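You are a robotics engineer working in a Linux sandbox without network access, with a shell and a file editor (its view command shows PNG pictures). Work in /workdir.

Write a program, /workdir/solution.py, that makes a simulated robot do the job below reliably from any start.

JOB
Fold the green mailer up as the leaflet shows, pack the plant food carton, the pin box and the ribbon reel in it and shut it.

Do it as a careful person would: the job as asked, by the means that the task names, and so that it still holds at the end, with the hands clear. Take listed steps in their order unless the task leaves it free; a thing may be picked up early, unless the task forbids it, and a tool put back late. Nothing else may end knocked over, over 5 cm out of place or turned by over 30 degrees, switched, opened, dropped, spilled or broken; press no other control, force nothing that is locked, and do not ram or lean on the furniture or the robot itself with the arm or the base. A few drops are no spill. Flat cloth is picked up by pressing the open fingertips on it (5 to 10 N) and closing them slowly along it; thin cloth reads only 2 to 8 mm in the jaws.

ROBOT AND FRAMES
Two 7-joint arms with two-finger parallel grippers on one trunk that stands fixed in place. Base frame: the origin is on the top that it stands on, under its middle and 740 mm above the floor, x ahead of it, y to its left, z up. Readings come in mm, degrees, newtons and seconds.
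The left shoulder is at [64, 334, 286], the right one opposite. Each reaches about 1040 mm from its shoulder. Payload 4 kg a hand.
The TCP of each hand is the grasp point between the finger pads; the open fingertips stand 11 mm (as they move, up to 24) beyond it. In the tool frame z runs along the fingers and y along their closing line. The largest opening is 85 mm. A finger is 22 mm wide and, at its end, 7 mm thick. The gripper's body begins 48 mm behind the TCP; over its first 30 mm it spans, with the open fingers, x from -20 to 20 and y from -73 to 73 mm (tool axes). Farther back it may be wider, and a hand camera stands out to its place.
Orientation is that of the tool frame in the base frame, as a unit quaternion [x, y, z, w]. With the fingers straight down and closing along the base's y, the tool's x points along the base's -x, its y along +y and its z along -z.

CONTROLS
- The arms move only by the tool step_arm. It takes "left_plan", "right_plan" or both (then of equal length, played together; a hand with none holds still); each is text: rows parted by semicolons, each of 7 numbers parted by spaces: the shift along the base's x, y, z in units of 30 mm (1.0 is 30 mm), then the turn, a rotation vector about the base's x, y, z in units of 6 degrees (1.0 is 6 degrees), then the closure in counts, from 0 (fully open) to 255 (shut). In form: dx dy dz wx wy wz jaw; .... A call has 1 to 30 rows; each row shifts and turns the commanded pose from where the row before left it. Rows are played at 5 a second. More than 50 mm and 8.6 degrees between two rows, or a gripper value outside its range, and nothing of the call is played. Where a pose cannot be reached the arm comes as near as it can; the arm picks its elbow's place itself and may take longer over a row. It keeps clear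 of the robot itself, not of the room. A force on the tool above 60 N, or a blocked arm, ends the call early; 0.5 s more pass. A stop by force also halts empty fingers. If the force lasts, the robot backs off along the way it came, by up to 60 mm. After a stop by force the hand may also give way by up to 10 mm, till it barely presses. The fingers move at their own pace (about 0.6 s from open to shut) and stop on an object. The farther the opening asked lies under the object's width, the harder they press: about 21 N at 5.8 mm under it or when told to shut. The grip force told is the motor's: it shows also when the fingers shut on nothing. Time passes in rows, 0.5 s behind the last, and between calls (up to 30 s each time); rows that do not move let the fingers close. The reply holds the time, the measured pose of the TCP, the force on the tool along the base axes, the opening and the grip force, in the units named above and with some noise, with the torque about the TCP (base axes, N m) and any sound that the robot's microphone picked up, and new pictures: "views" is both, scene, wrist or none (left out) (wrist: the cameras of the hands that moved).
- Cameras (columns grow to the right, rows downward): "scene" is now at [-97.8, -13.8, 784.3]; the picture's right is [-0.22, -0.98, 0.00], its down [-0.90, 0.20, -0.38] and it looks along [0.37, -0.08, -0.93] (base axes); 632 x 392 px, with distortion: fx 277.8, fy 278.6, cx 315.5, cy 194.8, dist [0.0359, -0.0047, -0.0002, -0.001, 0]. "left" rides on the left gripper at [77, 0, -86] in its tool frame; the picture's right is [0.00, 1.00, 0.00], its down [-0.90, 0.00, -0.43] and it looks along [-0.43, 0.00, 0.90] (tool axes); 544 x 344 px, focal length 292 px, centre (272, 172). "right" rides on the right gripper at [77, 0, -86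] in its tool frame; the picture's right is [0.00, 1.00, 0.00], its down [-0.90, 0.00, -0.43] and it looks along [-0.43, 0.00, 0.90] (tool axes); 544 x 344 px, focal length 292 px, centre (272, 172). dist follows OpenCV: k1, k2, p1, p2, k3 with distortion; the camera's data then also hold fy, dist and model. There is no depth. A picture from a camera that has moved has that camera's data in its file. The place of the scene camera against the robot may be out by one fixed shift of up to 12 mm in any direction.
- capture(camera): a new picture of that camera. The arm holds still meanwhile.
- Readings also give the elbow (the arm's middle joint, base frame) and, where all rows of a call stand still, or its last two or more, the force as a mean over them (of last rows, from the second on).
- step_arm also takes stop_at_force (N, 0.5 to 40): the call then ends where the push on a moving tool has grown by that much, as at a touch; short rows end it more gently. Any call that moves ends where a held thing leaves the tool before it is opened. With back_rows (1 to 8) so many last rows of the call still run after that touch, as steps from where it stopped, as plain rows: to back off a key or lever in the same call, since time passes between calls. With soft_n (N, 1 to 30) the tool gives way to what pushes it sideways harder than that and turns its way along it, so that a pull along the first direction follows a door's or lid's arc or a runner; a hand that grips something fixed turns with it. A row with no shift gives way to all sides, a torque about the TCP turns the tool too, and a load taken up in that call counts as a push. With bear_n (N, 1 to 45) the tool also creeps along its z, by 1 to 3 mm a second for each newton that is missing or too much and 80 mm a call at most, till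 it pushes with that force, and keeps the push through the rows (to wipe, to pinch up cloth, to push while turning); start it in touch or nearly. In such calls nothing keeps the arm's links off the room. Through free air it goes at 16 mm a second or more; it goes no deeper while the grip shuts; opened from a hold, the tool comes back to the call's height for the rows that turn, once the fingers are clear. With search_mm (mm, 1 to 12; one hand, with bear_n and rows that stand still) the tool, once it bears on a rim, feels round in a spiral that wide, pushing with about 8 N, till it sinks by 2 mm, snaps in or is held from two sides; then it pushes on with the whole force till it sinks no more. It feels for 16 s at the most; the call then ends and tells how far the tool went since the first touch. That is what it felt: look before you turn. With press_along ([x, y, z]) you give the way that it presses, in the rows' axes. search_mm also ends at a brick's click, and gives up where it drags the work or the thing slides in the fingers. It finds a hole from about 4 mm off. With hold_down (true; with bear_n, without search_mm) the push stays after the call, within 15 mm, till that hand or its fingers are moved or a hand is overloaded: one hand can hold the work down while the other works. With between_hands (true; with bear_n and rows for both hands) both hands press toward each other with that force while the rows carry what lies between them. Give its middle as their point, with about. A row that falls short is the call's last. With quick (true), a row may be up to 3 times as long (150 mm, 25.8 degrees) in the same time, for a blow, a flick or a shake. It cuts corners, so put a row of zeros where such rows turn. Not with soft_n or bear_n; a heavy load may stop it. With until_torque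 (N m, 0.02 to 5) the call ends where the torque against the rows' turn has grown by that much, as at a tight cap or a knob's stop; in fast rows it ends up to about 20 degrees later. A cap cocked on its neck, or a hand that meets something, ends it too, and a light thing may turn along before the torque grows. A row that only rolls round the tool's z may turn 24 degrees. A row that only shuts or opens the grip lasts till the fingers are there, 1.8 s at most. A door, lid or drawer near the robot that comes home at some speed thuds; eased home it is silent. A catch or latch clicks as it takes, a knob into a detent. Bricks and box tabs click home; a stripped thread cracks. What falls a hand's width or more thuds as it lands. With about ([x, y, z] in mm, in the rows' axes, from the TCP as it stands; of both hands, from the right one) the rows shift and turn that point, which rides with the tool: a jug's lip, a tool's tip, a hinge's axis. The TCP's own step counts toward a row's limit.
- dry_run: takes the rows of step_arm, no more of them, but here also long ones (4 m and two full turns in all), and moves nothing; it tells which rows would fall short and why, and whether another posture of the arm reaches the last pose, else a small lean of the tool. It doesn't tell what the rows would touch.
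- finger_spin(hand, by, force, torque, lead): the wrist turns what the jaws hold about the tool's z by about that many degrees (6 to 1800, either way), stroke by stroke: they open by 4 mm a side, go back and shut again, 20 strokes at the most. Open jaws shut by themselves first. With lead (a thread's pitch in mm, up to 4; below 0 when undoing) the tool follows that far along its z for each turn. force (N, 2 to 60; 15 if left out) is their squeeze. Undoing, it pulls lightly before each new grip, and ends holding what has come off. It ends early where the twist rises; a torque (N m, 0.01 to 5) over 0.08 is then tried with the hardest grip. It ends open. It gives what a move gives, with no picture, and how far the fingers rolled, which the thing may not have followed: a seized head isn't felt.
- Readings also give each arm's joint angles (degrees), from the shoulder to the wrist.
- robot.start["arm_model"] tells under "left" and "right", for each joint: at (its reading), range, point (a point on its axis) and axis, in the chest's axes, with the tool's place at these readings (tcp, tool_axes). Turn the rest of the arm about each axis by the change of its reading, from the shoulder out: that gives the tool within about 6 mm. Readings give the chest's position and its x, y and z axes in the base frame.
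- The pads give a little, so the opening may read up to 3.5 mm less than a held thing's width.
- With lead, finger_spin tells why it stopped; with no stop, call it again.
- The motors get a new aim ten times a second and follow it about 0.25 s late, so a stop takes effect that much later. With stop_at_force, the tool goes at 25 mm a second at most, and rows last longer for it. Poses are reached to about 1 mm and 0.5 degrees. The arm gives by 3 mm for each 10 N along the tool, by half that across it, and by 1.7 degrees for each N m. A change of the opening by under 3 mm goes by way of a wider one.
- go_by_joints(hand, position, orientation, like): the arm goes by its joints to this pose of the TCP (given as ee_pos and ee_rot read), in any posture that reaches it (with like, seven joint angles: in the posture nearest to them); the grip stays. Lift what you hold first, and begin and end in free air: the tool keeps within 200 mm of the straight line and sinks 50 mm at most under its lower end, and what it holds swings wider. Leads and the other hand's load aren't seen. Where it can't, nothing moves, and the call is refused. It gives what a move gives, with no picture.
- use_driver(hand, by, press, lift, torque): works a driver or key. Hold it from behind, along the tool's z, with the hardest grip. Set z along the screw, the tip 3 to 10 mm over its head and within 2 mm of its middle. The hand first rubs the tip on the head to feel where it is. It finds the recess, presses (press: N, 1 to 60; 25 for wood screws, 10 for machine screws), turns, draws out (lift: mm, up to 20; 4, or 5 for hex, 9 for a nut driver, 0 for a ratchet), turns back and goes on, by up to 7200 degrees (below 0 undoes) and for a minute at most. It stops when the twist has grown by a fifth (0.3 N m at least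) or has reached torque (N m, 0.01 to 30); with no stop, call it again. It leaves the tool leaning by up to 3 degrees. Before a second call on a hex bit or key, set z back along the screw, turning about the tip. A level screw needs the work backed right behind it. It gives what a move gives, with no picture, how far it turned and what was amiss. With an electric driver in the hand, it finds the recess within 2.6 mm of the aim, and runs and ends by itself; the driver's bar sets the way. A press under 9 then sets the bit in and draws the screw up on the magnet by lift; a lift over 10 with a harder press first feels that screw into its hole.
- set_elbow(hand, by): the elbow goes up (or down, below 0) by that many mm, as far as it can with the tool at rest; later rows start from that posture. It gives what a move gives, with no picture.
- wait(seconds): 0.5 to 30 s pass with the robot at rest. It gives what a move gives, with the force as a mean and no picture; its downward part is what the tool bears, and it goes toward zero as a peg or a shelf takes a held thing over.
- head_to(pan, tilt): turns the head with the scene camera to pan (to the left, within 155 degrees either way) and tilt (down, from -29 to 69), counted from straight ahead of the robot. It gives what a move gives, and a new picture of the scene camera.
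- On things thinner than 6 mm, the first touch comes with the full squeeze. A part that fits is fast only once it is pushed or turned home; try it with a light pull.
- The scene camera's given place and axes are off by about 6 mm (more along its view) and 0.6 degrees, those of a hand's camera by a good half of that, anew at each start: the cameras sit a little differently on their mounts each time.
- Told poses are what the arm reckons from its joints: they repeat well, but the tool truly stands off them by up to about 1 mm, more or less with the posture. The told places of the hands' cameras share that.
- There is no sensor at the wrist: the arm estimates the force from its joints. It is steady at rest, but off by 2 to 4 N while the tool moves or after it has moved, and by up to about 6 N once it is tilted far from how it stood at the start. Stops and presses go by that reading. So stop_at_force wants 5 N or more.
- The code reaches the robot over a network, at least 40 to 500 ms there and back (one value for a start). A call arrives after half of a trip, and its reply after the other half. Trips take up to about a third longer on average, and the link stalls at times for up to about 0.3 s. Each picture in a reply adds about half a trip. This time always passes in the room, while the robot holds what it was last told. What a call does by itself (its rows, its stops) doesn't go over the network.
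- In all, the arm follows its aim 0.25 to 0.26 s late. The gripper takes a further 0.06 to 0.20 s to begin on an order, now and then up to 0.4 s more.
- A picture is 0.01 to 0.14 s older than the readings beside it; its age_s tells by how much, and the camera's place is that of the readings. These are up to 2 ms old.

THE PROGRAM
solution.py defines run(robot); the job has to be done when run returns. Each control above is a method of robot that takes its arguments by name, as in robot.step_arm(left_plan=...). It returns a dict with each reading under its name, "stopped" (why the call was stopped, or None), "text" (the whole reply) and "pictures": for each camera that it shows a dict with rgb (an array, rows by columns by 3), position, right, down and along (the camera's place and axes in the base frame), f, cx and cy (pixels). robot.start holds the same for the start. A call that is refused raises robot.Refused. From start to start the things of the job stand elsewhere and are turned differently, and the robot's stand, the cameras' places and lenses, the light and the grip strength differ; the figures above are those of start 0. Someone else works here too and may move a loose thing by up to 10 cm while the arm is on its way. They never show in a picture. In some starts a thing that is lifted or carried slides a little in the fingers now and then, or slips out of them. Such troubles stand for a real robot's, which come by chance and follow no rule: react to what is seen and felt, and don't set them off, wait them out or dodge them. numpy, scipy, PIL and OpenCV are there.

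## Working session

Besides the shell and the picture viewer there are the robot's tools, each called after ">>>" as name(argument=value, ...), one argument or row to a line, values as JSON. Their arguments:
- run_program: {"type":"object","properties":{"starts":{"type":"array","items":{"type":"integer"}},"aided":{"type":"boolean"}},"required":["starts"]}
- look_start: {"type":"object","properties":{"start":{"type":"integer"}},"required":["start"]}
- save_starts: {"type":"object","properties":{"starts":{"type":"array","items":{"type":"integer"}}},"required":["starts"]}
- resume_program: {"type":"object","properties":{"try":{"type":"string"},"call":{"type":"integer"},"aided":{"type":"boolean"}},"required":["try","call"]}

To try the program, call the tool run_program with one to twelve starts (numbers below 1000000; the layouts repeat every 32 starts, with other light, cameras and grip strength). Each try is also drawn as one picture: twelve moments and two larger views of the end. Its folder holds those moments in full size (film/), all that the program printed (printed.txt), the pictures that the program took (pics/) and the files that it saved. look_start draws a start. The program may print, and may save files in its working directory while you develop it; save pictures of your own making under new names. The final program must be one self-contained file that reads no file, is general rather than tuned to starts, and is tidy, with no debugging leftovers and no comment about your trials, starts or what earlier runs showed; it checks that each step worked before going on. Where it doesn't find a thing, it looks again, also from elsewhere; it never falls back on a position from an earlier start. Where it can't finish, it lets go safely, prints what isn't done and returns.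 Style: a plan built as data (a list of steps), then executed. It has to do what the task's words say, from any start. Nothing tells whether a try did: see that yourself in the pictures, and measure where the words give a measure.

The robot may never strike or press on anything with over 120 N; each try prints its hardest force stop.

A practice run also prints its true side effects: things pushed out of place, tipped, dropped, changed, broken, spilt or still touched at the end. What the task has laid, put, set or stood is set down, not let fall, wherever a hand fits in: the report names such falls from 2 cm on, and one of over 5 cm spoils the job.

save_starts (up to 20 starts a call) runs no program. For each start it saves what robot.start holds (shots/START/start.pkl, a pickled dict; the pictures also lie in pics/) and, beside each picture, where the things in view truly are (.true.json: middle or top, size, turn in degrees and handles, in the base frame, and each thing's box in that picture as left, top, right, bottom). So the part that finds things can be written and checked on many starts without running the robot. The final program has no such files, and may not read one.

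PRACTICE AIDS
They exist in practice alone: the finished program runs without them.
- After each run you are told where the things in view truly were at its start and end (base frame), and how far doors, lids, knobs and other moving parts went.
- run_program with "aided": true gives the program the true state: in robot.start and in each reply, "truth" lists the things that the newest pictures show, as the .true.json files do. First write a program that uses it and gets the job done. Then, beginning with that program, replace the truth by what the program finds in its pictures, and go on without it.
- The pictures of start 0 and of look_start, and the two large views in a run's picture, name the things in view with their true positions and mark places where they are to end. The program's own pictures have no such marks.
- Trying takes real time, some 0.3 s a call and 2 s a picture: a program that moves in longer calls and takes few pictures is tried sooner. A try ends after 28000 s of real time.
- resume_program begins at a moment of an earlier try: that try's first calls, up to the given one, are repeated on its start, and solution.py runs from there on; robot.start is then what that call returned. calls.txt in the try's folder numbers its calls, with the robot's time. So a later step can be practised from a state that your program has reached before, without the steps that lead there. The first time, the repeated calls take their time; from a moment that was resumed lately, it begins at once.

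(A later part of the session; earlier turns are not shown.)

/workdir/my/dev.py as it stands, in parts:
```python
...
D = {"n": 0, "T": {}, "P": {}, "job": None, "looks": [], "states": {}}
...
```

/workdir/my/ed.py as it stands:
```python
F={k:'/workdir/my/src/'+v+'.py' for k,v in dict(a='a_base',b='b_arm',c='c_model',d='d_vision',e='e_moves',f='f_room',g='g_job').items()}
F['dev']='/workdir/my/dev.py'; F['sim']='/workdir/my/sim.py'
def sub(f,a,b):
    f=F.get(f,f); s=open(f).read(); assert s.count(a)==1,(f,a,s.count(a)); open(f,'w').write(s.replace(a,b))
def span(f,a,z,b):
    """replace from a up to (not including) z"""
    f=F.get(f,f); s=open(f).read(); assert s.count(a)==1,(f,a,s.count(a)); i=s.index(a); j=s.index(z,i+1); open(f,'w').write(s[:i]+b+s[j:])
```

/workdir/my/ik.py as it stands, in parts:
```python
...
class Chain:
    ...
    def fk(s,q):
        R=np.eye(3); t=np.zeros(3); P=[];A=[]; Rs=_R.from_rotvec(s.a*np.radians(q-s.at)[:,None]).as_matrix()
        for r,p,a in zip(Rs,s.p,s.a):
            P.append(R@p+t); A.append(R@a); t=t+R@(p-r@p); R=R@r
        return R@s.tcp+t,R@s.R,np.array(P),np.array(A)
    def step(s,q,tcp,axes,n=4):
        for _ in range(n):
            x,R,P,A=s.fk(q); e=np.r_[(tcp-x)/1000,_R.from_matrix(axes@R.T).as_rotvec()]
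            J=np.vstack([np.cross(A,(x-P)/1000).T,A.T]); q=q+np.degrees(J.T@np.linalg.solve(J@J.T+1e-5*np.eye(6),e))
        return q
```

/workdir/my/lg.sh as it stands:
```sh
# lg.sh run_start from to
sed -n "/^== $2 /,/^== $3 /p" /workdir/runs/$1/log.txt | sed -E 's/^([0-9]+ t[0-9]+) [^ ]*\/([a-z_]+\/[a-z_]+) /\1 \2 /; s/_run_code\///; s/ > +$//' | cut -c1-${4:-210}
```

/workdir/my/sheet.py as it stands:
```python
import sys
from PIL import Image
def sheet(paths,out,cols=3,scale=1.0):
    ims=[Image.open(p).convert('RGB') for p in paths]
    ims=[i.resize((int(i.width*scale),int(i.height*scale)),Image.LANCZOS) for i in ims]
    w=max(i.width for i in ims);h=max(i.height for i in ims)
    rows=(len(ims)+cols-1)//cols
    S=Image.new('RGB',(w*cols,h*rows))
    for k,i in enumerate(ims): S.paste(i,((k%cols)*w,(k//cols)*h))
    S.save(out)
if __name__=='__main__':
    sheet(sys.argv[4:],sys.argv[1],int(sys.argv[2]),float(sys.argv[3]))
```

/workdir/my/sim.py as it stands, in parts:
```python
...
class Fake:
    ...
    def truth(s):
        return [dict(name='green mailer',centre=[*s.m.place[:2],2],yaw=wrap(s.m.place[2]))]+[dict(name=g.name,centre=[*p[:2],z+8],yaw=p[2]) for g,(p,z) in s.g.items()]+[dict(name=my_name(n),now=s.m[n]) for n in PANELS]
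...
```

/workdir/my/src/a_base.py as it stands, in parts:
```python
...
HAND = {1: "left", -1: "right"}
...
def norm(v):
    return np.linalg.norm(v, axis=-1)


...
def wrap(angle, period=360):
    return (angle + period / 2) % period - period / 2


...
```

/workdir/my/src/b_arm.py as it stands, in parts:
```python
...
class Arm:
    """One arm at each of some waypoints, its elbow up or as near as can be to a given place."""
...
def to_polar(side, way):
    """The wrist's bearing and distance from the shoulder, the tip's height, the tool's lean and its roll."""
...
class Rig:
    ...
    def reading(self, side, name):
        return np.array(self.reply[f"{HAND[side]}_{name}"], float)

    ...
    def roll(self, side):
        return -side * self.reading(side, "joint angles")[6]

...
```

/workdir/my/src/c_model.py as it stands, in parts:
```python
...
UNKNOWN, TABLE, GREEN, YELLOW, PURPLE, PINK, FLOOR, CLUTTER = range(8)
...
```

```bash
cd /workdir && sed -n 381,720p my/src/g_job.py
```

```text
        for name, is_there in (("wall", mailer[SIDE_WALL[1][-1]] > 80 and mailer["lid"] < 20),
                               ("back ear", mailer[part(1, "back ear")] > 75 and mailer["back wall"] < 15)):
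            if is_there:
                self.keep_hold(None)
                self.carry(name, 1, self.station)

    def give_up(self):
        for action in (self.recover, self.recover, *(partial(self.let_go, side) for side in self.holds), self.stand_clear):
            with suppress(Trouble):
                action()

    # ---- getting ready

    def survey(self):
        first = self.as_views(self.rig.call("head_to", pan=0, tilt=69)["pictures"])
        self.room = Room(first, self.sight_blank(first))
        for views in self.outlooks():
            self.mailer = Mailer(self.sight_blank(views))
            if fit_mailer(self.mailer, views, (30, 22, 14, 10, 7, 5, 4, 3, 3), calibrate=True) > 0.7:
                self.room = Room(views + first, self.mailer.place)
                self.lay_out_work()
                return True
        return False

    @staticmethod
    def sight_blank(views):
        return search_colour(views, GREEN, BLANK.face_point, vec(200, 0), 600, range(0, 360, 5))

    def lay_out_work(self):
        for name, station in STATIONS.items():
            card = np.vstack([Mailer(folds=folds).surface() for folds in station.shapes])
            self.stations[name] = best_place(self.room, station.nominal, card, station.work)
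        self.route = Route(self.room, self.stations["middle"])
        spots = [Mailer(place).surface() for place in self.route.onward_from(self.mailer.place)]
        last = self.stations["middle"]
        for station, place in zip(STATIONS.values(), self.stations.values()):
            spots += [Mailer(between, station.shapes[0]).surface() for between in np.linspace(last, place, 8)]
            spots += [way.at(place).tip for ways in station.work.values() for way in ways if way.tip[2] < 40]
            last = place
        self.busy = cKDTree(np.vstack(spots)[:, :2]).query(GROUND[..., :2], distance_upper_bound=200)[0]

    def clear_bench(self):
        """Put aside the goods that lie in the way, or that could not be reached once the box stands."""
        self.find(GOODS)
        box = Mailer(self.stations["packing"], OPEN_BOX)
        for good in sorted(GOODS, key=lambda good: -on_plan(self.busy, self.lying[good])):
            if self.room_round(good) < 30 or self.packing_grasp(good, self.lying[good], box).cost > 4:
                self.park(good)
        return min(map(self.room_round, GOODS)) > 20 - 7 * self.attempt

    def room_round(self, good):
        """How far a good lies from where the work is done."""
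        return on_plan(self.busy, to_base(self.lying[good], good.rim()[0])).min()

    def park(self, good):
        grasp = self.transfer(good, self.parking_grasp)
        self.rig.move({grasp.side: reaching_for(grasp.put[-1])[:1]})
        self.lying[good] = place_under(grasp.put[-1], gripping(good, grasp.lean))
        if not self.is_still_there(good, grasp.side, 25):
            self.find([good])

    def parking_grasp(self, good):
        """A grasp that takes a good to the nearest free spot from which it is easy to pack."""
        place, radius = self.lying[good], good.length / 2 + 6
        box = Mailer(self.stations["packing"], OPEN_BOX)
        crowded = (shortfall(self.busy, radius + 35) + shortfall(self.room.clear, radius + 50)
                   + 3 * shortfall(self.room.within, radius + 12)
                   + sum(shortfall(norm(GROUND[..., :2] - other_place[:2]), radius + other.length / 2 + 40)
                         for other, other_place in self.lying.items() if other != good))
        reach = np.min([norm((GROUND - shoulder)[..., :2]) for shoulder in SHOULDER.values()], axis=0)
        trouble = (crowded + 0.1 * (shortfall(reach, 275) + shortfall(520, reach)) + shortfall(GROUND[..., 0], 60)
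                   + norm(GROUND[..., :2] - place[:2]) / 60)[::3, ::3]
        options = []
        for cell in np.argsort(trouble, axis=None)[:12]:
            spot = GROUND[::3, ::3].reshape(-1, 3)[cell]
            grasp = self.best_grasp(good, place, partial(self.way_to_park, good, spot))
            later = self.packing_grasp(good, place_under(grasp.put[-1], gripping(good, grasp.lean)), box)
            options.append(grasp._replace(cost=grasp.cost + later.cost + trouble.flat[cell]))
            if max(grasp.cost, later.cost) < 4:
                break
        return min(options, key=lambda grasp: grasp.cost)

    def way_to_park(self, good, spot, side, lean):
        grips = [gripping(good, lean).at(vec(*spot[:2], heading)) for heading in range(0, 360, 20)]
        space = self.space(side, None, good, self.arm_aside(-side))
        costs = space.cost(joined(map(reaching_for, grips))).reshape(len(grips), -1).max(axis=1)
        costs -= [0.2 * grip.axes[:, 0] @ unit(spot - SHOULDER[side]) for grip in grips]
        return costs.min(), [grips[costs.argmin()].shifted(z=z) for z in (32, 16, 12, -1)]

    def slide_blank(self):
        """Drag the flat blank with two fingertips till it lies before the robot, lid toward it."""
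        goal = self.stations["middle"]
        self.locate_mailer(self.views("scene"))
        for strokes in range(14):
            if Route.length(Route.centred(self.mailer.place) - Route.centred(goal)) < 10 + strokes / 2:
                return self.study_blank()
            spaces = {side: self.space(side) for side in HAND}
            options = []
            for stop in self.route.stops(self.mailer.place)[::2]:
                amiss, paths = drag_stroke(spaces, self.mailer.place, stop)
                options.append((amiss + 3 * len(options), paths))
                if amiss < 4:
                    break
            self.drag(min(options, key=lambda option: option[0])[1])
            views = self.views("scene")
            self.mailer.place = search_colour(views, GREEN, BLANK.face_point, self.mailer.place, 260,
                                              self.mailer.place[2] + np.arange(-72, 73, 4))
            self.locate_mailer(views)
        return False

    def drag(self, paths):
        rows = 1 + int(max(norm(ways[1].tip - ways[0].tip) for ways in paths.values()) / 4.5)
        self.travel({side: ways[0].shifted(z=45) for side, ways in paths.items()})
        self.rig.move({side: [ways[0].shifted(z=12), ways[0].shifted(z=-4, rows=3)]
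                       + [way.shifted(z=-4, rows=rows) for way in ways[1:]]
                       + [ways[-1].shifted(z=-4), ways[-1].shifted(z=60)] for side, ways in paths.items()})

    def study_blank(self):
        """See the blank with the hands turned two ways, which tells how the cameras sit on them."""
        self.station = "middle"
        self.mailer.place[2] %= 360
        views = []
        for roll in (70, 0):
            self.travel({side: watching(side, roll).at(self.mailer.place) for side in HAND})
            views += self.views()
        return fit_mailer(self.mailer, views, calibrate=True) > 0.7

    # ---- folding

    def lift(self, side, flap, push, top=62):
        self.play(side, [feeling_edge(flap)])
        tip = self.rig.measured(side).seen_from(self.mailer.place).tip
        felt = (tip - flap.hinge) @ flap.out - extent(flap.axes, flap.out)
        radius = np.clip(felt, flap.length - 3, flap.length + 3) - push - self.attempt
        self.follow(side, [lifting_edge(flap, radius, top)])

    def bend(self, side, crease, flap, push, strokes):
        if self.mailer[crease] < 20:
            self.lift(side, flap, push)
            self.follow(side, strokes)
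        else:
            self.play(side, [[strokes[0][0].shifted(z=40)]] + strokes)
        return self.measure(crease)

    def fold_front_wall(self, side):
        for s in HAND:
            self.mailer.expect(part(s, "front ear"), -6, 10)
        flap = front_wall_flap(side)
        return self.bend(side, "front wall", flap, 8, bending_over(flap, front_wall_flap(side, 72, 15), 153, 7)) > 76

    def fold_front_ear(self, side):
        self.play(side, sweeping_front_ear(side))
        self.look(["front wall", part(side, "front ear")], itertools.product(range(58, 95, 9), range(-10, 115, 12)))
        return self.mailer[part(side, "front ear")] > 72

    def right_front_wall(self, side):
        self.play(side, righting_front_wall(side, 2.5 * self.attempt))
        return self.measure("front wall", 55) > 84 - self.attempt

    def crease_inner_wall(self, side):
        flap = inner_wall_flap(side)
        self.lift(side, flap, 4, 70)
        top = self.rig.aim[side].seen_from(self.mailer.place)
        self.follow(side, [[top.shifted(6 * side, 0, 10), top.shifted(10 * side, 0, 40)]])
        return self.measure(part(side, "inner wall")) > 19

    def fold_back_ear(self, side):
        flap = back_ear_flap(side)
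        return self.bend(side, part(side, "back ear"), flap, 4, bending_over(flap, back_ear_flap(side, 68, 8), 162, 3)) > 78

    def carry(self, name, side, station):
        """Take the mailer by an ear or a wall and slide it to a work place."""
        self.station, goal = station, self.stations[station]
        self.go_aside(-side)
        self.take_hold(name, side)
        grip = self.rig.aim[side].seen_from(self.mailer.place)
        try:
            self.rig.move({side: [grip.at(place) for place in np.linspace(self.mailer.place, goal, 5)[1:]]}, 0.6)
        finally:
            self.mailer.place = place_under(self.rig.aim[side], grip)
            self.holds[side] = name, self.mailer.place
            self.let_go(side)
        self.look()
        return Route.length(self.mailer.place - goal) < 9 + 2 * self.attempt

    def raise_back_wall(self, side):
        """One hand pushes the wall up and keeps it there till the other has taken its far ear."""
        self.play(side, raising_back_wall(side, max(self.measure("back wall", 0), 0) if self.attempt else 0))
        self.mailer.expect("lid", 0, 4)
        views = self.views()
        choose_angles(self.mailer, views, ["back wall"], (0, 15, 30, 45, 84))
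        self.locate_mailer(views)
        if self.mailer["back wall"] < 60:
            raise Trouble("the back wall did not come up")
        del self.holds[-side]
        self.follow(-side, leaving_floor(-side))
        self.take_hold("raised ear", -side)
        pusher = self.rig.aim[side].seen_from(self.mailer.place)
        self.follow(side, [[pusher.shifted(0, -8, 30), pusher.shifted(100 * side, -30, 70)]])
        self.rig.press(-side, HOLDS["raised ear", -side].force)
        return self.measure("back wall", 40) > 80

    def fold_side(self, side):
        """Roll the side wall in over the ears; its two tabs click into the floor."""
        outer, _, inner = creases = SIDE_WALL[side]
        if self.mailer[outer] < 12 and self.mailer[inner] < 19 and not self.crease_inner_wall(side):
            return False
        if self.mailer[outer] < 80:
            raising = raising_side if self.mailer[outer] < 40 else raising_sprung_side
            self.play(side, raising(side) + rolling_side_in(side))
            self.rig.pinch_lightly(side, 11.2, 10)      # squeezed harder, the layers cannot slide
            self.follow(side, pushing_side_home(side, self.rig.aim[side].width))
            self.look(creases, SIDE_SHAPES)
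        if self.mailer[outer] >= 80 and self.rig.clicks < 2:
            self.play(side, seating_side(side, 68 - self.attempt))
            self.look(creases, SIDE_SHAPES)
        if self.mailer[outer] < 80 or self.rig.clicks < 2:
            return False
        for name, angle in LOCKED_SIDE.items():
            self.mailer.expect(part(side, name), angle, 0.5)
        return True

    # ---- packing

    def packing_grasp(self, good, place=None, box=None):
        def way_in(side, lean):
            headings = [heading for heading, fits in ((-90, good.is_round and lean >= 0), (0, lean <= 20), (180, lean <= 20)) if fits]
            paths = [[way.at(box.place) for way in lowering_in(good, lean, heading, self.stack)] for heading in headings]
            costs = [spaces[side].cost(path).max() + 0.3 * (heading >= 0) for heading, path in zip(headings, paths)]
            x, y, _ = to_local(box.place, vec(*place[:2], 0))
            over_the_lid = side * x < 100 and y > 60
            return (min(costs) + 12 * over_the_lid, paths[np.argmin(costs)]) if paths else (np.inf, None)

        box, place = box or self.mailer, self.lying[good] if place is None else place
        spaces = {side: Space(self.room, side, (), self.arm_aside(-side)) for side in HAND}
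        return self.best_grasp(good, place, way_in, box)

    def pack(self, good):
        """Lay a good on the stack in the middle of the box."""
        if good not in self.lying:
            if self.is_packed(good):
                return True
            self.find([good])
        if self.packing_grasp(good).cost > 10:
            self.park(good)
        self.transfer(good, self.packing_grasp)
        return self.is_packed(good)

    def is_packed(self, good):
        views = self.look()
        inside = np.mgrid[-70:71:5, -42:43:4, 0:1].reshape(3, -1).T + UP * (self.stack + good.HEIGHT)
        share = np.any([view.label_at(to_base(self.mailer.place, inside)) == good.colour for view in views[1:]], axis=0).mean()
        if share * 140 * 84 < 0.3 * good.length * good.width:
            return False
        self.stack += good.HEIGHT
        return True

    # ---- shutting

    def lid_point(self, distance):
        """Where the lid stands (mailer's frame) at this distance from its hinge."""
        rotations, shifts = self.mailer.frames()
        lid = INDEX["lid"]
        return to_local(self.mailer.place, rotations[lid] @ (BLANK.hinges[lid] + vec(0, distance, 0)) + shifts[lid])

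    def fold_wing(self, side):
        wing = part(side, "wing")
        self.play(side, sweeping_wing(side, self.lid_point(52)[1], self.mailer[wing] < 30))
        return self.measure(wing) > 88 - 2 * self.attempt

    def fold_tuck(self, side):
        lean = self.mailer["back wall"] + self.mailer["lid"] - 90
        self.play(side, bending_tuck(side, self.lid_point(0)[1], lean))
        self.look(["lid", "tuck"], itertools.product(range(-12, 13, 6), range(0, 80, 10)))
        return self.mailer["tuck"] > 28

    def shut_lid(self, side):
        if self.mailer["lid"] < 70:
            self.play(side, shutting_lid(side))
        self.play(side, pressing_lid(side))
        shut = 180 - self.mailer["back wall"]
        self.look(["lid", "tuck"], [(shut - ajar, 86) for ajar in (0, *range(16, 100, 7))]
                  + [(shut, tuck_outside) for tuck_outside in range(30, 70, 12)])
        return self.mailer["lid"] > shut - 10 and self.mailer["tuck"] > 75

    def stand_clear(self):
        if self.room:
            self.go_aside(*(side for side in HAND if side not in self.loads))
        return True


Step = namedtuple("Step", "title hold action arguments", defaults=((),))

PLAN = [
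    Step("look the bench over", None, Job.survey),
    Step("make room on the bench", None, Job.clear_bench),
    Step("slide the blank to the middle", None, Job.slide_blank),
    Step("fold the front wall up", ("floor corner", 1), Job.fold_front_wall, [-1]),
    Step("fold the first front ear in", ("floor corner", 1), Job.fold_front_ear, [-1]),
    Step("crease the first inner wall", ("floor corner", 1), Job.crease_inner_wall, [-1]),
    Step("fold the first back ear in", ("floor corner", 1), Job.fold_back_ear, [-1]),
    Step("fold the second front ear in", ("floor corner", -1), Job.fold_front_ear, [1]),
    Step("set the front wall upright", ("floor corner", -1), Job.right_front_wall, [1]),
    Step("crease the second inner wall", ("floor corner", -1), Job.crease_inner_wall, [1]),
    Step("fold the second back ear in", ("floor corner", -1), Job.fold_back_ear, [1]),
    Step("slide the lid out from under the mast", None, Job.carry, ["back ear", 1, "gap"]),
    Step("fold the back wall up", ("floor", -1), Job.raise_back_wall, [1]),
    Step("roll the first side wall in", ("raised ear", -1), Job.fold_side, [1]),
    Step("slide the box to the middle", None, Job.carry, ["wall", 1, "packing"]),
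    Step("roll the second side wall in", ("wall", 1), Job.fold_side, [-1]),
    *(Step(f"pack the {good.name}", None, Job.pack, [good]) for good in GOODS),
    Step("fold the first wing in", ("wall's end", 1), Job.fold_wing, [-1]),
    Step("fold the second wing in", ("wall's end", -1), Job.fold_wing, [1]),
    Step("fold the tuck flap", ("wall's top", -1), Job.fold_tuck, [1]),
    Step("shut the lid", ("wall's top", -1), Job.shut_lid, [1]),
    Step("take the hands away", None, Job.stand_clear),
]


def run(robot):
    job = Job(robot)
    for n, step in enumerate(PLAN):
        if not job.accomplish(step):
            job.give_up()
            print("Not done:", "; ".join(step.title for step in PLAN[n:]))
            return
    print("The mailer is folded, packed and shut.")
```

```bash
cd /workdir && cat my/sim.py my/ik.py my/dev.py
```

```text
"""offline stand-in with drawn pictures: sim.py [-v] starts..."""
import sys,glob,json,os,pickle,time
os.makedirs('/tmp/sim',exist_ok=True); os.chdir('/tmp/sim')
exec(''.join(open(f).read() for f in sorted(glob.glob('/workdir/my/src/*.py')))+'\nTRUTH=True\nLAST="99"\nRES=None\n'+open('/workdir/my/dev.py').read())
COL={YELLOW:(215,175,40),PURPLE:(130,60,160),PINK:(235,120,160)}
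CAM=np.array([[0,1,0],[-0.9026,0,-0.4305],[-0.4305,0,0.9026]])
def RESULT(step):
    f=step.action.__name__; s=step.arguments[0] if step.arguments else 0
    if s not in (1,-1): return {}
    return {'fold_front_wall':{'front wall':85},'fold_front_ear':{part(s,'front ear'):92},'crease_inner_wall':{part(s,'inner wall'):27},'fold_back_ear':{part(s,'back ear'):90},
      'raise_back_wall':{'back wall':86},'fold_side':dict.fromkeys(SIDE_WALL[s],90),'fold_wing':{part(s,'wing'):96},'fold_tuck':{'tuck':41},'shut_lid':{'lid':94,'tuck':85}}.get(f,{})
class Fake:
    class Refused(Exception): pass
    def __init__(s,st):
        s.start=pickle.load(open(f'/workdir/shots/{st}/start.pkl','rb')); s.s=dict(s.start); T={}
        for c in ['scene','left','right']:
            for t in json.load(open(f'/workdir/shots/{st}/pics/000_{c}.true.json'))['things']:
                if 'yaw' in t and 'centre' in t: T[t['name']]=vec(*t['centre'][:2],t['yaw'])
        if st==11: T['ribbon reel']=vec(149,-580,0)
        if st==17: T['plant food carton']=vec(250,480,20)
        s.m=Mailer(T['green mailer']); s.g={g:[T[g.name],0.] for g in GOODS}; rig=Rig(s); s.w=dict(rig.aim); s.held={}; s.worst={}; s.pinch=None
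        V=[View(c,s.start['pictures'][c],np.zeros(6),np.vstack([rig.body(1),rig.body(-1)])) for c in('scene','left','right')]; s.room=Room(V,s.m.place)
        s.scene=pickle.load(open('/workdir/runs/041_start29/survey.pkl','rb'))['pictures']['scene']; s.roll={k:-k*rig.reading(k,'joint angles')[6] for k in HAND}; s.clicks=0
    def truth(s):
        return [dict(name='green mailer',centre=[*s.m.place[:2],2],yaw=wrap(s.m.place[2]))]+[dict(name=g.name,centre=[*p[:2],z+8],yaw=p[2]) for g,(p,z) in s.g.items()]+[dict(name=my_name(n),now=s.m[n]) for n in PANELS]
    def capture(s,camera):
        if camera=='scene': p=dict(s.scene)
        else:
            w=s.w[1 if camera=='left' else -1]; r,d,a=CAM@w.axes.T; p=dict(s.start['pictures'][camera],position=w.tcp+w.axes@vec(77,0,-86),right=r,down=d,along=a)
        v=View(camera,p,np.zeros(6),None); im=np.full((p['rgb'].shape[0]*3,p['rgb'].shape[1]*3,3),70,np.uint8)
        def hull(P,c):
            q=v.project(P); q=q[q[:,0]>-999]
            if len(q)>2: cv2.fillConvexPoly(im,cv2.convexHull(np.rint(q*3+1).astype(np.int32)),c)
        hull(GROUND[s.room.within>0],(200,178,138)); L,n=ndimage.label(s.room.clear<0)
        for k in range(n): hull(GROUND[L==k+1],(225,225,220))
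        R,S=s.m.frames()
        for i,pn in enumerate(PANELS.values()):
            o=np.array(pn.outline,float); o=np.linspace(o,np.roll(o,1,0),6).reshape(-1,2); hull(np.vstack([np.c_[o,np.full(len(o),z)] for z in(0,3)])@R[i].T+S[i],(75,140,85))
        for g,(pl,z) in sorted(s.g.items(),key=lambda x:x[1][1]):
            P=to_base(pl,g.rim()[0] if g.is_round else np.array([(a*g.length/2,b*g.width/2,c) for a in(1,-1) for b in(1,-1) for c in(0,16)]))+UP*z; c=P.mean(0)+UP*8
            if range_to_card((R,S),v.eye,c[None])[0]>norm(c-v.eye)-2: hull(P,COL[g.colour])
        return dict(stopped=None,truth=s.truth(),pictures={camera:dict(p,rgb=cv2.resize(im,None,fx=1/3,fy=1/3,interpolation=cv2.INTER_AREA))})
    def head_to(s,pan,tilt): return {**s.s,**s.capture('scene')}
    def step_arm(s,left_plan=None,right_plan=None,stop_at_force=None):
        job=D['job']; P={k:np.array([r.split() for r in t.split(';')],float) for k,t in((1,left_plan),(-1,right_plan)) if t}; stack=[f.name for f in traceback.extract_stack()]
        W={k:[] for k in HAND}; width={k:s.s[HAND[k]+'_grip_width'] for k in HAND}
        for i in range(len(next(iter(P.values())))):
            old=dict(s.w)
            for k,rows in P.items():
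                r=rows[i]; assert norm(r[:3])*30<50 and norm(r[3:6])*6<8.6; A=turn(r[3:6]*6)@s.w[k].axes; tcp=s.w[k].tcp+r[:3]*30; w=(255-r[6])/3
                for g,(pl,z) in s.g.items():
                    if w==0 and width[k]>g.width and norm(tcp-vec(*pl[:2],z+22))<18: s.held[k]=(g,Way(tcp+A[:,2]*finger_overhang(g.width)-UP*z,A).seen_from(pl))
                if k in s.held and w>0: del s.held[k]
                if k in s.held: w=s.held[k][0].width
                s.w[k]=Way(tcp+A[:,2]*finger_overhang(w),A,w,1,k in s.held); width[k]=w
                if k in s.held: g,loc=s.held[k]; s.g[g]=[place_under(s.w[k],loc),s.w[k].tip[2]-loc.tip[2]]
                if 'carry' in stack and not {'take_hold','let_go','travel'}&set(stack): s.m.place=place_under(s.w[k],old[k].seen_from(s.m.place))
            if 'drag' in stack and all(w.tip[2]<5 for w in[*old.values(),*s.w.values()]):
                a,b=[(w[1].tip+w[-1].tip)/2 for w in(old,s.w)]; d=0.55*wrap(np.diff([bearing(*(w[1].tip-w[-1].tip)[1::-1]) for w in(old,s.w)])[0])
                s.m.place=vec(*(a+0.8*(b-a)+about_z(d)@(vec(*s.m.place[:2],0)-a))[:2],s.m.place[2]+d)
            for k in HAND: W[k].append(s.w[k])
            s.s['clock']+=max(0.2,max(norm(r[i,:3])*30/25 for r in P.values())) if stop_at_force else 0.2
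        s.s['clock']+=0.9
        for k,h in HAND.items():
            w=s.w[k]
            for x in W[k]: s.roll[k]+=wrap(to_polar(k,x)[5]-s.roll[k])
            s.s.update({h+'_ee_pos':w.tcp,h+'_ee_rot':Rotation.from_matrix(w.axes).as_quat(),h+'_grip_width':max(w.width,6*('take_hold' in stack)),h+'_elbow':Arm(k,[w]).elbow[0],h+'_joint angles':[0]*6+[-k*s.roll[k]]})
        c={'gap':-gap(Arm(1,W[1]).balls(),Arm(-1,W[-1]).balls()).min()}
        for k in P:
            st=Arm(k,W[k]).strain(); c['strain']=max(c.get('strain',0),st.max()); c['room']=max(c.get('room',0),(Space(s.room,k).cost(W[k])-st).max()-8)
            if 'travel' in stack: card=s.m.surface(); c['card']=max(c.get('card',0),-gap(Arm(k,W[k]).balls(),np.c_[card,np.zeros(len(card))]).min())
        for n,x in c.items():
            if x>2: key=f'{s.n}{n}'+'T'*('travel' in stack); s.worst[key]=max(s.worst.get(key,0),round(x)); log('   !',key,round(x))
        heard=None
        if 'follow' in stack and s.todo is not None:
            for n,a in s.todo.items(): s.m.expect(n,a)
            s.todo=None; heard='click, click'
        return dict(s.s,stopped=None,truth=s.truth(),heard=heard)
Rig.press=lambda *a:None
Rig.can_reach=lambda *a:True
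_acc=Job.accomplish
def wrapped(job,step):
    f=job.rig.robot; f.n=PLAN.index(step); f.todo=RESULT(step); return _acc(job,step)
Job.accomplish=wrapped
if __name__=='__main__':
    for st in map(int,sys.argv[1:]):
        LOG=open(f'log{st}.txt','w'); D.update(n=0,T={},P={},looks=[],states={}); f=Fake(st); t0=time.time()
        try: run(f)
        except Exception: traceback.print_exc()
        _print(st,'step',f.n,'calls',D['n'],'t',round(f.s['clock']),'cpu',round(time.time()-t0),'parks',open(f'log{st}.txt').read().count('clear_bench/park |'),f.worst,flush=True)
import numpy as np
from scipy.spatial.transform import Rotation as _R
class Chain:
    def __init__(s,start,hand):
        m=start['arm_model'][hand]; c=np.array(start['chest position'])
        s.at=np.array(m['at'],float); s.p=np.array(m['point'],float)+c; s.a=np.array(m['axis'],float); s.a/=np.linalg.norm(s.a,axis=1)[:,None]
        s.range=np.array(m['range'],float); s.tcp=np.array(m['tcp'],float)+c; s.R=_R.from_matrix(np.array(m['tool_axes'],float).T).as_matrix()
    def fk(s,q):
        R=np.eye(3); t=np.zeros(3); P=[];A=[]; Rs=_R.from_rotvec(s.a*np.radians(q-s.at)[:,None]).as_matrix()
        for r,p,a in zip(Rs,s.p,s.a):
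            P.append(R@p+t); A.append(R@a); t=t+R@(p-r@p); R=R@r
        return R@s.tcp+t,R@s.R,np.array(P),np.array(A)
    def step(s,q,tcp,axes,n=4):
        for _ in range(n):
            x,R,P,A=s.fk(q); e=np.r_[(tcp-x)/1000,_R.from_matrix(axes@R.T).as_rotvec()]
            J=np.vstack([np.cross(A,(x-P)/1000).T,A.T]); q=q+np.degrees(J.T@np.linalg.solve(J@J.T+1e-5*np.eye(6),e))
        return q


# ================================================================ development wrapper
import base64, pickle, time, traceback, zlib
LOG = open("log.txt", "w")
D = {"n": 0, "T": {}, "P": {}, "job": None, "looks": [], "states": {}}
def log(*a): _print(*a, file=LOG, flush=True)
def f3(v): return "(" + ",".join(str(int(round(x))) for x in v) + ")"
def my_name(n):
    n = n.replace("green mailer ", "").replace("lid wing", "wing").replace("tuck flap", "tuck")
    return n.replace("left", "@").replace("right", "left").replace("@", "right")
def short(n): return "".join(w[0] for w in n.split()).upper()
def true_mailer():
    if "green mailer" not in D["T"]: return None
    t = D["T"]["green mailer"]
    return Mailer((*t["centre"][:2], t["yaw"]), {my_name(n): x["now"] for n, x in D["T"].items() if "now" in x})
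def changes(reply):
    o = ""
    for t in reply.get("truth") or []:
        n = t["name"]; D["T"][n] = t
        if "now" in t: k, v = short(my_name(n)), vec(t["now"])
        elif "centre" in t: k, v = "@" + n.split()[0][:3], vec(*t["centre"], t.get("yaw", 0), t.get("tilt", 0))
        else: continue
        if np.abs(v - D["P"].get(k, 0)).max() > 1.9: o += f" {k}={f3(v)[1:-1]}"; D["P"][k] = v
    return o
_call = Rig.call
def call(self, control, **kw):
    reply = _call(self, control, **kw); D["n"] += 1; job = D["job"]; o = changes(reply)
    if control == "dry_run": log(D["n"], "DRY", reply.get("text", "")[:300].replace("\n", " ")); return reply
    D.setdefault("arm", []).append((D["n"], {k: v for k, v in reply.items() if k not in ("pictures", "truth", "text")}))
    if "fold_side" in [f.name for f in traceback.extract_stack()] and (t := true_mailer()) and control != "capture":
        k = -next(iter(job.holds), 0); a, b, c = np.cumsum([t[n] for n in SIDE_WALL[k]])
        if c > 250: o = f" [{a:.1f} {b - a:.1f} {c - b:.1f} tabX {93.2 + 69 * cosd(a) + 7 * cosd(b) + 68 * cosd(c):.1f} z {1.5 + 69 * sind(a) + 7 * sind(b) + 68 * sind(c):.1f}]"
    if control != "capture":
        tag = "/".join(f.name for f in traceback.extract_stack()[:-2] if f.name not in ("play", "follow", "move", "<module>", "accomplish", "run", "main", "wrapped"))[-34:]
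        s = f"{D['n']} t{reply['clock']:.0f} {tag}"
        for side, h in HAND.items():
            F = self.reading(side, "wrist_force") @ about_z(job.mailer.place[2]); m = self.measured(side).seen_from(job.mailer.place)
            if h + "_plan" in kw: s += f" | {h[0]} {f3(m.tip)} F{f3(F)} w{m.width:.0f}" + (f" ({m.width:.1f} g{self.reading(side, 'gripper_force'):.0f})" if 8 < m.width < 13 else "")
            elif kw.get("hand") == h: s += f" | {h[0]} J {f3(m.tip - self.aim[side].seen_from(job.mailer.place).tip)} q{f3(self.reading(side, 'joint angles'))} like{f3(kw['like'][::2])}"
            elif norm(F) > 7: s += f" | ({h[0]} F{f3(F)})"
        ex = {k: v for k, v in reply.items() if k not in self.robot.start and v and k not in ("truth", "pictures") and not any(w in k for w in ("allow a turn", "mean force", "so far", "stopped"))}
        log(s, ">", o, (reply["stopped"] or "")[:200], str(ex)[:300] if ex else "")
    elif o: log(D["n"], "see", o)
    return reply
Rig.call = call
_fit = fit_mailer
def fit_mailer(mailer, views, *a, **k):
    before = (mailer.place.copy(), mailer.angles.copy(), mailer.doubt.copy()); share = _fit(mailer, views, *a, **k); t = true_mailer()
    D["looks"].append(dict(n=D["n"], before=before, true=t and (t.place, t.angles), views=[(v.camera, v.n, v.mount.copy(), v.arms) for v in views]))
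    e = np.round([*(mailer.place - t.place)[:2], wrap(mailer.place[2] - t.place[2])], 1).tolist() if t else ""
    log(f"  FIT {share:.2f} {f3(mailer.place)} err{e}", " ".join(f"{short(n)}={mailer[n]:.0f}" + (f"/{t[n]:.0f}" if t else "") for n in PANELS if (abs(mailer[n] - t[n]) > 2.5 if t else abs(mailer[n] - D["P"].get(n, 0)) > 2.5)))
    D["P"].update({n: mailer[n] for n in PANELS if abs(mailer[n] - D["P"].get(n, 0)) > 2.5})
    if TRUTH and t and not k.get("calibrate"):
        mailer.place, mailer.angles = t.place.copy(), t.angles.copy(); return 1.0
    return share
_as_views = Worker.as_views
def as_views(self, pictures):
    views = _as_views(self, pictures)
    for i, v in enumerate(views): v.n = D["n"] - len(views) + 1 + i
    return views
Worker.as_views = as_views
_tr = Worker.close_on
def close_on(self, good, side, grip):
    log("  GRASP", good.name, HAND[side], f3(grip.tip), f3(to_polar(side, grip))); return _tr(self, good, side, grip)
Worker.close_on = close_on
_find = find_good
def find_good(good, views, *a):
    p = _find(good, views, *a); t = D["T"].get(good.name)
    log("  GOOD", good.name, None if p is None else f3(p), t and f3([*t["centre"][:2], t["yaw"]]))
    return p
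find_good = find_good
def state(job):
    return dict(n=D["n"], aim={s: tuple(w) for s, w in job.rig.aim.items()}, mounts=job.mounts, mailer=job.mailer.__dict__,
                lying={g.name: p for g, p in job.lying.items()}, holds=job.holds, stack=job.stack, T=D["T"])
def run(robot):
    job = D["job"] = Job(robot); first = 0; changes(robot.start)
    if RES:
        first, s, c = pickle.loads(zlib.decompress(base64.b85decode(RES[min(RES, key=lambda t: abs(t - robot.start["clock"]))])))
        D["n"], D["T"] = s["n"], s["T"]; job.rig.aim = {k: Way(*w) for k, w in s["aim"].items()}; job.mailer.__dict__ = s["mailer"]
        job.mounts, job.holds, job.stack = s["mounts"], s["holds"], s["stack"]; job.lying = {g: s["lying"][g.name] for g in GOODS if g.name in s["lying"]}
        job.room = Room.__new__(Room); job.room.__dict__, job.stations, job.busy = c; job.route = Route(job.room, job.stations["middle"])
    try:
        for n, step in list(enumerate(PLAN))[first:int(LAST) + first * (LAST[0] == "+")]:
            D["states"][n] = pickle.dumps(state(job)); log(f"== {n} {step.title} (call {D['n']}, cpu {time.process_time():.0f})")
            if not job.accomplish(step):
                log("FAILED", n, step.title); job.give_up(); print("Not done:", step.title); return
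        D["states"][n + 1] = pickle.dumps(state(job)); log("END", n + 1, D["n"], {k: np.round(v, 1).tolist() for k, v in job.mounts.items()})
    except Exception:
        log("CRASH", traceback.format_exc()); raise
    finally:
        pickle.dump(dict(arm=D.get("arm"), states=D["states"], looks=D["looks"], common=job.room and (job.room.__dict__, job.stations, job.busy)), open("state.pkl", "wb"))
_print = print
def print(*a): log("PRINT", *a); _print(*a)
```

```bash
cd /workdir && python3 - <<'E'
import sys; sys.path.insert(0,'/workdir/my')
from ed import *
sub('sim',"COL={YELLOW","exec(open('/workdir/my/ik.py').read())\nCOL={YELLOW")
sub('sim',"s.roll={k:-k*rig.reading(k,'joint angles')[6] for k in HAND}; s.clicks=0","s.q={k:rig.reading(k,'joint angles') for k in HAND}; s.ch={k:Chain(s.start,h) for k,h in HAND.items()}; s.clicks=0; s.nj=0")
sub('sim',"    def step_arm(s,","""    def go_by_joints(s,hand,position,orientation,like):
        k=1 if hand=='left' else -1; q=s.ch[k].step(np.array(like),np.array(position),Rotation.from_quat(orientation).as_matrix(),12); s.nj+=1
        dev=max(norm(s.ch[k].fk(x)[0]-position) for x in np.linspace(s.q[k],q,7)); s.q[k]=q; s.s['clock']+=2
        if dev>12: s.worst[f'{s.n}dev']=round(dev)
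        s.s.update({hand+'_elbow':s.ch[k].fk(q)[2][3],hand+'_joint angles':q}); return dict(s.s,stopped=None,truth=s.truth())
    def step_arm(s,""")
sub('sim',"            for x in W[k]: s.roll[k]+=wrap(to_polar(k,x)[5]-s.roll[k])\n","""            for x in W[k] if k in P else []:
                s.q[k]=s.ch[k].step(s.q[k],x.tcp,x.axes,3); lim=np.max([s.ch[k].range[:,0]-s.q[k],s.q[k]-s.ch[k].range[:,1]],axis=0); e=s.ch[k].fk(s.q[k])[2][3]
                if lim.max()>0: key=f'{s.n}q{lim.argmax()+1}{h[0]}'; s.worst[key]=max(s.worst.get(key,0),round(lim.max()))
                if (b:=70-(s.room.back[1]-e@s.room.back[0]))>0: key=f'{s.n}elbow'; s.worst[key]=max(s.worst.get(key,0),round(b))
""")
sub('sim',"h+'_elbow':Arm(k,[w]).elbow[0],h+'_joint angles':[0]*6+[-k*s.roll[k]]}","h+'_elbow':s.ch[k].fk(s.q[k])[2][3],h+'_joint angles':s.q[k]}")
sub('sim',"'calls',D['n'],","'calls',D['n'],'J',f.nj,")
sub('dev',"stack=job.stack, T=D","stack=job.stack, station=job.station, T=D")
sub('dev','job.mounts, job.holds, job.stack = s["mounts"], s["holds"], s["stack"];','job.mounts, job.holds, job.stack, job.station = s["mounts"], s["holds"], s["stack"], s.get("station");')
E
export OMP_NUM_THREADS=1; (python3 my/sim.py 9 19 21 > /tmp/a.txt 2>&1 & python3 my/sim.py 23 26 0 > /tmp/b.txt 2>&1; wait); cat /tmp/a.txt /tmp/b.txt
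```

```text
9 step 23 calls 361 J 27 t 636 cpu 29 parks 3 {'1strain': 4}
19 step 23 calls 357 J 35 t 640 cpu 27 parks 2 {}
21 step 23 calls 348 J 25 t 637 cpu 34 parks 1 {'1elbow': 7, '2strainT': 24, '2q4l': 123, '2strain': 22, '2dev': 1157, '8room': 14}
23 step 23 calls 364 J 33 t 668 cpu 48 parks 2 {'1room': 93, '1roomT': 59}
26 step 23 calls 349 J 22 t 640 cpu 33 parks 1 {'3room': 42, '7strain': 7, '8room': 31, '11strain': 3, '13room': 4}
0 step 23 calls 363 J 38 t 661 cpu 28 parks 2 {'0strainT': 4}
```

```bash
cd /workdir && cat my/t7.py; grep -n -B2 -A2 '!' /tmp/sim/log23.txt | cut -c1-200 | head -60; sed -n '/== 2 /,/== 3 /p' /tmp/sim/log21.txt | cut -c1-220 | head -60
```

```text
"""grasp costs in all layouts (no motion)"""
import sys; A=sys.argv[1:]; sys.argv=sys.argv[:1]; __name__='x'
exec(open('/workdir/my/sim.py').read())
for st in map(int,A):
    f=Fake(st); job=D['job']=Job(f); job.room=f.room; job.mailer=f.m; job.lying={g:p for g,(p,z) in f.g.items()}; job.lay_out_work()
    box=Mailer(job.stations['packing'],OPEN_BOX); o=f"{st} "+" ".join(f3(p) for p in job.stations.values())
    for good in sorted(GOODS, key=lambda good: -on_plan(job.busy, job.lying[good])):
        p=job.lying[good]; g=job.packing_grasp(good,p,box)
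        if on_plan(job.busy, to_base(p, good.rim()[0])).min() < 30 or g.cost>4:
            g=job.parking_grasp(good); d=g.put[-1]; job.lying[good]=vec(*d.tip[:2],bearing(d.axes[1,0],d.axes[0,0]))
            pc=job.space(g.side,None,good,job.arm_aside(-g.side)).cost(reaching_for(gripping(good,g.lean).at(vec(*p[:2],g.bearing)))).max()
            o+=f" | {good.name[:3]} {f3(p)}>{f3(d.tip[:2])} {HAND[g.side][0]}{g.lean} c{g.cost:.0f}"+(f" PICK{pc:.0f}" if pc>1 else "")
    _print(o,flush=True)
13-11 t17 /transfer/pick/close_in/travel/fly | r (375,179,97) F(0,0,0) w82 >   
14-  GOOD ribbon reel (37,96,0) (38,94,107)
15:   ! 1room 42
16-13 t19 _bench/park/transfer/pick/close_in | r (342,224,29) F(0,0,0) w82 >   
17-  GOOD ribbon reel (37,95,0) (38,94,107)
18-  GRASP ribbon reel right (37,96,10) (74,549,10,0,38,-44)
19:   ! 1room 93
20-15 t21 rk/transfer/pick/close_on/close_on | r (333,236,10) F(0,0,0) w82 >   
21:   ! 1room 93
22-16 t23 rk/transfer/pick/close_on/close_on | r (333,236,35) F(0,0,0) w54 >  @rib=38,94,33,107,0  
23:   ! 1roomT 59
24-17 t28 ear_bench/park/transfer/travel/fly | r (597,2,42) F(0,0,0) w54 >  @rib=309,319,40,37,0  
25-18 t29 clear_bench/park/transfer | r (597,2,26) F(0,0,0) w54 >  @rib=309,319,24,37,0  
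== 2 slide the blank to the middle (call 23, cpu 57)
  FIT 0.97 (211,-432,301) err[1.2, 2.3, -0.0] 
   ! 2strainT 24
25 t39 slide_blank/drag/travel/fly | l (-70,117,53) F(0,0,0) w0 | r (50,-27,53) F(0,0,0) w0 >   
   ! 2strain 22
26 t46 slide_blank/drag | l (-145,41,4) F(0,0,0) w0 | r (38,11,4) F(0,0,0) w0 >  @gre=195,-421,2,-37,0  
   ! 2strain 4
27 t51 slide_blank/drag | l (-169,-10,68) F(0,0,0) w0 | r (12,40,68) F(0,0,0) w0 >  @gre=188,-408,2,-23,0  
  FIT 0.96 (189,-406,-23) err[1.0, 2.0, -0.1] 
29 t52 slide_blank/drag/travel/fly | l (30,153,53) F(0,0,0) w0 | r (-10,-45,53) F(0,0,0) w0 >   
30 t59 slide_blank/drag | l (-70,184,4) F(0,0,0) w0 | r (25,6,4) F(0,0,0) w0 >  @gre=198,-376,2,-1,0  
31 t66 slide_blank/drag | l (-153,173,46) F(0,0,0) w0 | r (38,105,46) F(0,0,0) w0 >  @gre=213,-329,2,22,0  
32 t67 slide_blank/drag | l (-153,173,68) F(0,0,0) w0 | r (38,105,68) F(0,0,0) w0 >   
  FIT 0.98 (215,-327,22) err[1.8, 1.5, -0.1] 
34 t69 slide_blank/drag/travel/fly | r (-70,-45,53) F(0,0,0) w0 >   
35 t71 slide_blank/drag/travel/fly | l (70,27,53) F(0,0,0) w0 >   
36 t78 slide_blank/drag | l (69,124,4) F(0,0,0) w0 | r (15,-23,4) F(0,0,0) w0 >  @gre=226,-275,2,45,0  
37 t84 slide_blank/drag | l (56,179,68) F(0,0,0) w0 | r (107,30,68) F(0,0,0) w0 >  @gre=245,-225,2,67,0  
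  FIT 0.95 (247,-224,67) err[2.0, 0.9, -0.0] 
39 t86 slide_blank/drag/travel/fly | l (30,99,53) F(0,0,0) w0 | r (-110,27,53) F(0,0,0) w0 >   
40 t88 slide_blank/drag/travel/fly | r J (0,0,0) q(3,27,0,140,-2,38,-1) like(3,0,-2,-1) >   
41 t95 slide_blank/drag | l (111,155,4) F(0,0,0) w0 | r (-7,51,4) F(0,0,0) w0 >  @gre=243,-135,2,75,0  
42 t101 slide_blank/drag | l (183,204,68) F(0,0,0) w0 | r (91,76,68) F(0,0,0) w0 >  @gre=243,-52,2,82,0  
  FIT 0.95 (245,-51,82) err[2.1, 0.1, -0.1] 
44 t105 slide_blank/study_blank/travel/fly | l (135,-45,215) F(0,0,0) w85 | r (-135,-45,215) F(0,0,0) w85 >   
45 t107 slide_blank/study_blank/travel/fly | l J (0,0,0) q(22,93,27,-104,-119,147,-206) like(28,23,-104,-193) >   
46 t109 slide_blank/study_blank/travel/fly | l J (0,0,0) q(25,94,23,-105,-121,151,-211) like(33,21,-88,-178) >   
47 t111 slide_blank/study_blank/travel/fly | l J (0,0,0) q(-3635,-344,1100,2638,1394,972,-2257) like(37,20,-72,-162) >   
48 t113 slide_blank/study_blank/travel/fly | l J (0,0,0) q(1969,-427,-84,1187,-960,1272,-530) like(41,19,-56,-146) >   
49 t115 slide_blank/study_blank/travel/fly | l J (0,0,0) q(59,15,21,106,-9,65,-96) like(46,17,-40,-130) >   
50 t117 slide_blank/study_blank/travel/fly | l J (0,0,0) q(55,15,15,106,-8,65,-98) like(50,16,-24,-114) >   
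51 t119 slide_blank/study_blank/travel/fly | l J (0,0,0) q(54,15,15,106,-8,65,-98) like(54,15,-8,-99) >   
55 t122 slide_blank/study_blank/travel/fly | l (135,-45,215) F(0,0,0) w85 | r (-135,-45,215) F(0,0,0) w85 >   
  FIT 0.97 (243,-52,82) err[0.2, -0.0, -0.0] 
== 3 fold the front wall up (call 58, cpu 61)
```

```bash
cd /workdir && ls runs | tail -30; ls runs/049_start21 runs/049_start21/film; python3 my/sheet.py /tmp/s.png 2 1.0 runs/049_start21/pics/001_scene.png runs/049_start26/pics/001_scene.png runs/044_start23/pics/001_scene.png; ls runs/049_start21/pics | head
```

```text
043_start8
044_start0
044_start11
044_start17
044_start19
044_start21
044_start23
044_start26
044_start29
044_start3
044_start4
044_start6
044_start9
045_start3
046_start3
047_start3
048_start0
048_start1
049_start0
049_start1
049_start17
049_start19
049_start21
049_start26
049_start29
049_start3
049_start4
049_start6
049_start7
049_start9
runs/049_start21:
calls.txt
film
film.png
log.txt
pics
printed.txt
solution.py
state.pkl

runs/049_start21/film:
00_0s.png
01_27s.png
02_50s.png
03_86s.png
04_124s.png
05_156s.png
06_229s.png
07_286s.png
08_334s.png
09_376s.png
10_403s.png
11_451s.png
000_left.json
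000_left.png
000_right.json
000_right.png
000_scene.json
000_scene.png
001_scene.json
001_scene.png
004_scene.json
004_scene.png
```

```bash
cd /workdir && python3 my/sheet.py /tmp/s.png 2 1.0 runs/049_start21/pics/004_scene.png runs/049_start26/pics/004_scene.png runs/044_start23/pics/004_scene.png runs/049_start21/film/00_0s.png; grep -n -A25 '== 1 ' runs/044_start23/log.txt | cut -c1-180 | head -30; sh my/lg.sh 049_start21 2 3 200 | head -14
```

```text
6:== 1 make room on the bench (call 5, cpu 4)
7-6 t16 as_main/_run_code/clear_bench/find >   
8-  GOOD plant food carton (37,-594,127) (35,-595,-53)
9-  GOOD pin box (246,72,159) (242,74,-21)
10-  GOOD ribbon reel (41,92,0) (38,94,107)
11-9 t28 ar_bench/park/transfer/pick/travel | r (361,86,131) F(2,-1,-1) w85 >   
12-10 t30 ar_bench/park/transfer/pick/travel | r (376,177,98) F(2,-1,1) w85 >  @lea=-221,-141,133,76,0 @tap=-310,200,24,90,0  
13-  GOOD ribbon reel (39,95,0) (38,94,107)
14-12 t32 _bench/park/transfer/pick/close_on | r (346,220,30) F(2,-1,0) w85 >   
15-13 t34 _bench/park/transfer/pick/close_on | r (336,232,11) F(2,-1,0) w85 >   
16-14 t37 _bench/park/transfer/pick/close_on | r (336,233,35) F(2,1,-3) w53 >  @rib=38,94,34,107,0  
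17-15 t42 e/clear_bench/park/transfer/travel | r (571,-5,42) F(3,0,-3) w53 >  @rib=310,290,40,36,0  
18-16 t43 run_code/clear_bench/park/transfer | r (571,-5,27) F(2,-1,-3) w53 >  @rib=310,290,26,36,0  
19-17 t44 code/clear_bench/park/transfer/put | r (571,-5,10) F(2,0,0) w53 >  @rib=310,290,8,36,0  
20-18 t47 ar_bench/park/transfer/put/release | r (570,-6,43) F(3,0,-4) w62 >   
21-19 t49 as_main/_run_code/clear_bench/park | r (536,-63,96) F(3,0,-3) w83 >   
22-  GOOD ribbon reel (310,290,0) (310,290,36)
23-21 t56 ar_bench/park/transfer/pick/travel | r (346,25,114) F(1,0,-2) w74 >   
24-  GOOD pin box (243,74,159) (242,74,-21)
25-23 t58 _bench/park/transfer/pick/close_on | r (347,29,28) F(1,0,1) w74 >   
26-24 t60 _bench/park/transfer/pick/close_on | r (347,28,4) F(-1,0,0) w74 >   
27-25 t62 _bench/park/transfer/pick/close_on | r (347,28,29) F(1,0,-2) w44 >  @pin=242,73,33,-21,0  
28-26 t69 e/clear_bench/park/transfer/travel | r (-230,-168,35) F(1,-1,0) w44 >  @pin=346,-526,39,165,0  
29-27 t71 e/clear_bench/park/transfer/travel | r (-293,-109,34) F(1,-1,-2) w44 >  @pin=278,-580,39,140,0  
30-28 t72 run_code/clear_bench/park/transfer | r (-294,-111,19) F(0,0,0) w44 >  @pin=280,-581,24,140,0  
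31-29 t73 code/clear_bench/park/transfer/put | r (-294,-111,4) F(1,0,6) w44 >  @pin=280,-581,8,140,0  
== 2 slide the blank to the middle (call 21, cpu 5)
  FIT 0.95 (208,-432,301) err[-2.0, 2.3, 0.2] 
23 t44 travel/fly | l (-90,99,52) F(1,0,2) w0 | r (150,9,53) F(2,-1,-1) w0
24 t50 slide_blank/drag | l (-137,57,67) F(-1,-1,1) w0 | r (119,61,68) F(1,-1,-1) w0 >  @gre=205,-419,2,-42,0  
  FIT 0.95 (203,-417,318) err[-1.5, 1.6, -0.1] 
26 t52 travel/fly | l (-30,189,53) F(-2,0,2) w0 | r (30,-63,52) F(2,0,-1) w0
27 t59 slide_blank/drag | l (-129,159,7) F(1,2,8) w0 | r (38,-35,7) F(0,-5,8) w0 >  @gre=208,-406,2,-31,0  
28 t66 slide_blank/drag | l (-223,95,6) F(2,3,8) w0 | r (25,29,7) F(3,-3,9) w0 >  @gre=206,-373,2,-9,0  
29 t69 slide_blank/drag | l (-248,71,68) F(-1,-2,1) w0 | r (12,52,68) F(1,0,-1) w0 >  @gre=204,-360,2,-1,0  
  FIT 0.95 (201,-358,358) err[-2.5, 1.6, -0.7] 
31 t72 travel/fly | l (69,154,53) F(1,1,2) w0 | r (-30,-27,52) F(1,-1,-1) w0
32 t78 slide_blank/drag | l (-9,211,7) F(3,-1,7) w0 | r (21,8,7) F(-3,-3,8) w0 >  @gre=219,-335,2,13,0  
33 t85 slide_blank/drag | l (-90,225,46) F(-1,-1,2) w0 | r (71,96,47) F(0,-2,-1) w0 >  @gre=234,-295,2,33,0  
34 t86 slide_blank/drag | l (-89,224,68) F(-2,1,2) w0 | r (71,97,68) F(2,-1,-2) w0Traceback (most recent call last):
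  File "/workdir/my/sheet.py", line 12, in <module>
    sheet(sys.argv[4:],sys.argv[1],int(sys.argv[2]),float(sys.argv[3]))
    ~~~~~^^^^^^^^^^^^^^^^^^^^^^^^^^^^^^^^^^^^^^^^^^^^^^^^^^^^^^^^^^^^^^
  File "/workdir/my/sheet.py", line 4, in sheet
    ims=[Image.open(p).convert('RGB') for p in paths]
         ~~~~~~~~~~^^^
    fp = builtins.open(filename, "rb")
FileNotFoundError: [Errno 2] No such file or directory: 'runs/049_start26/pics/004_scene.png'
```

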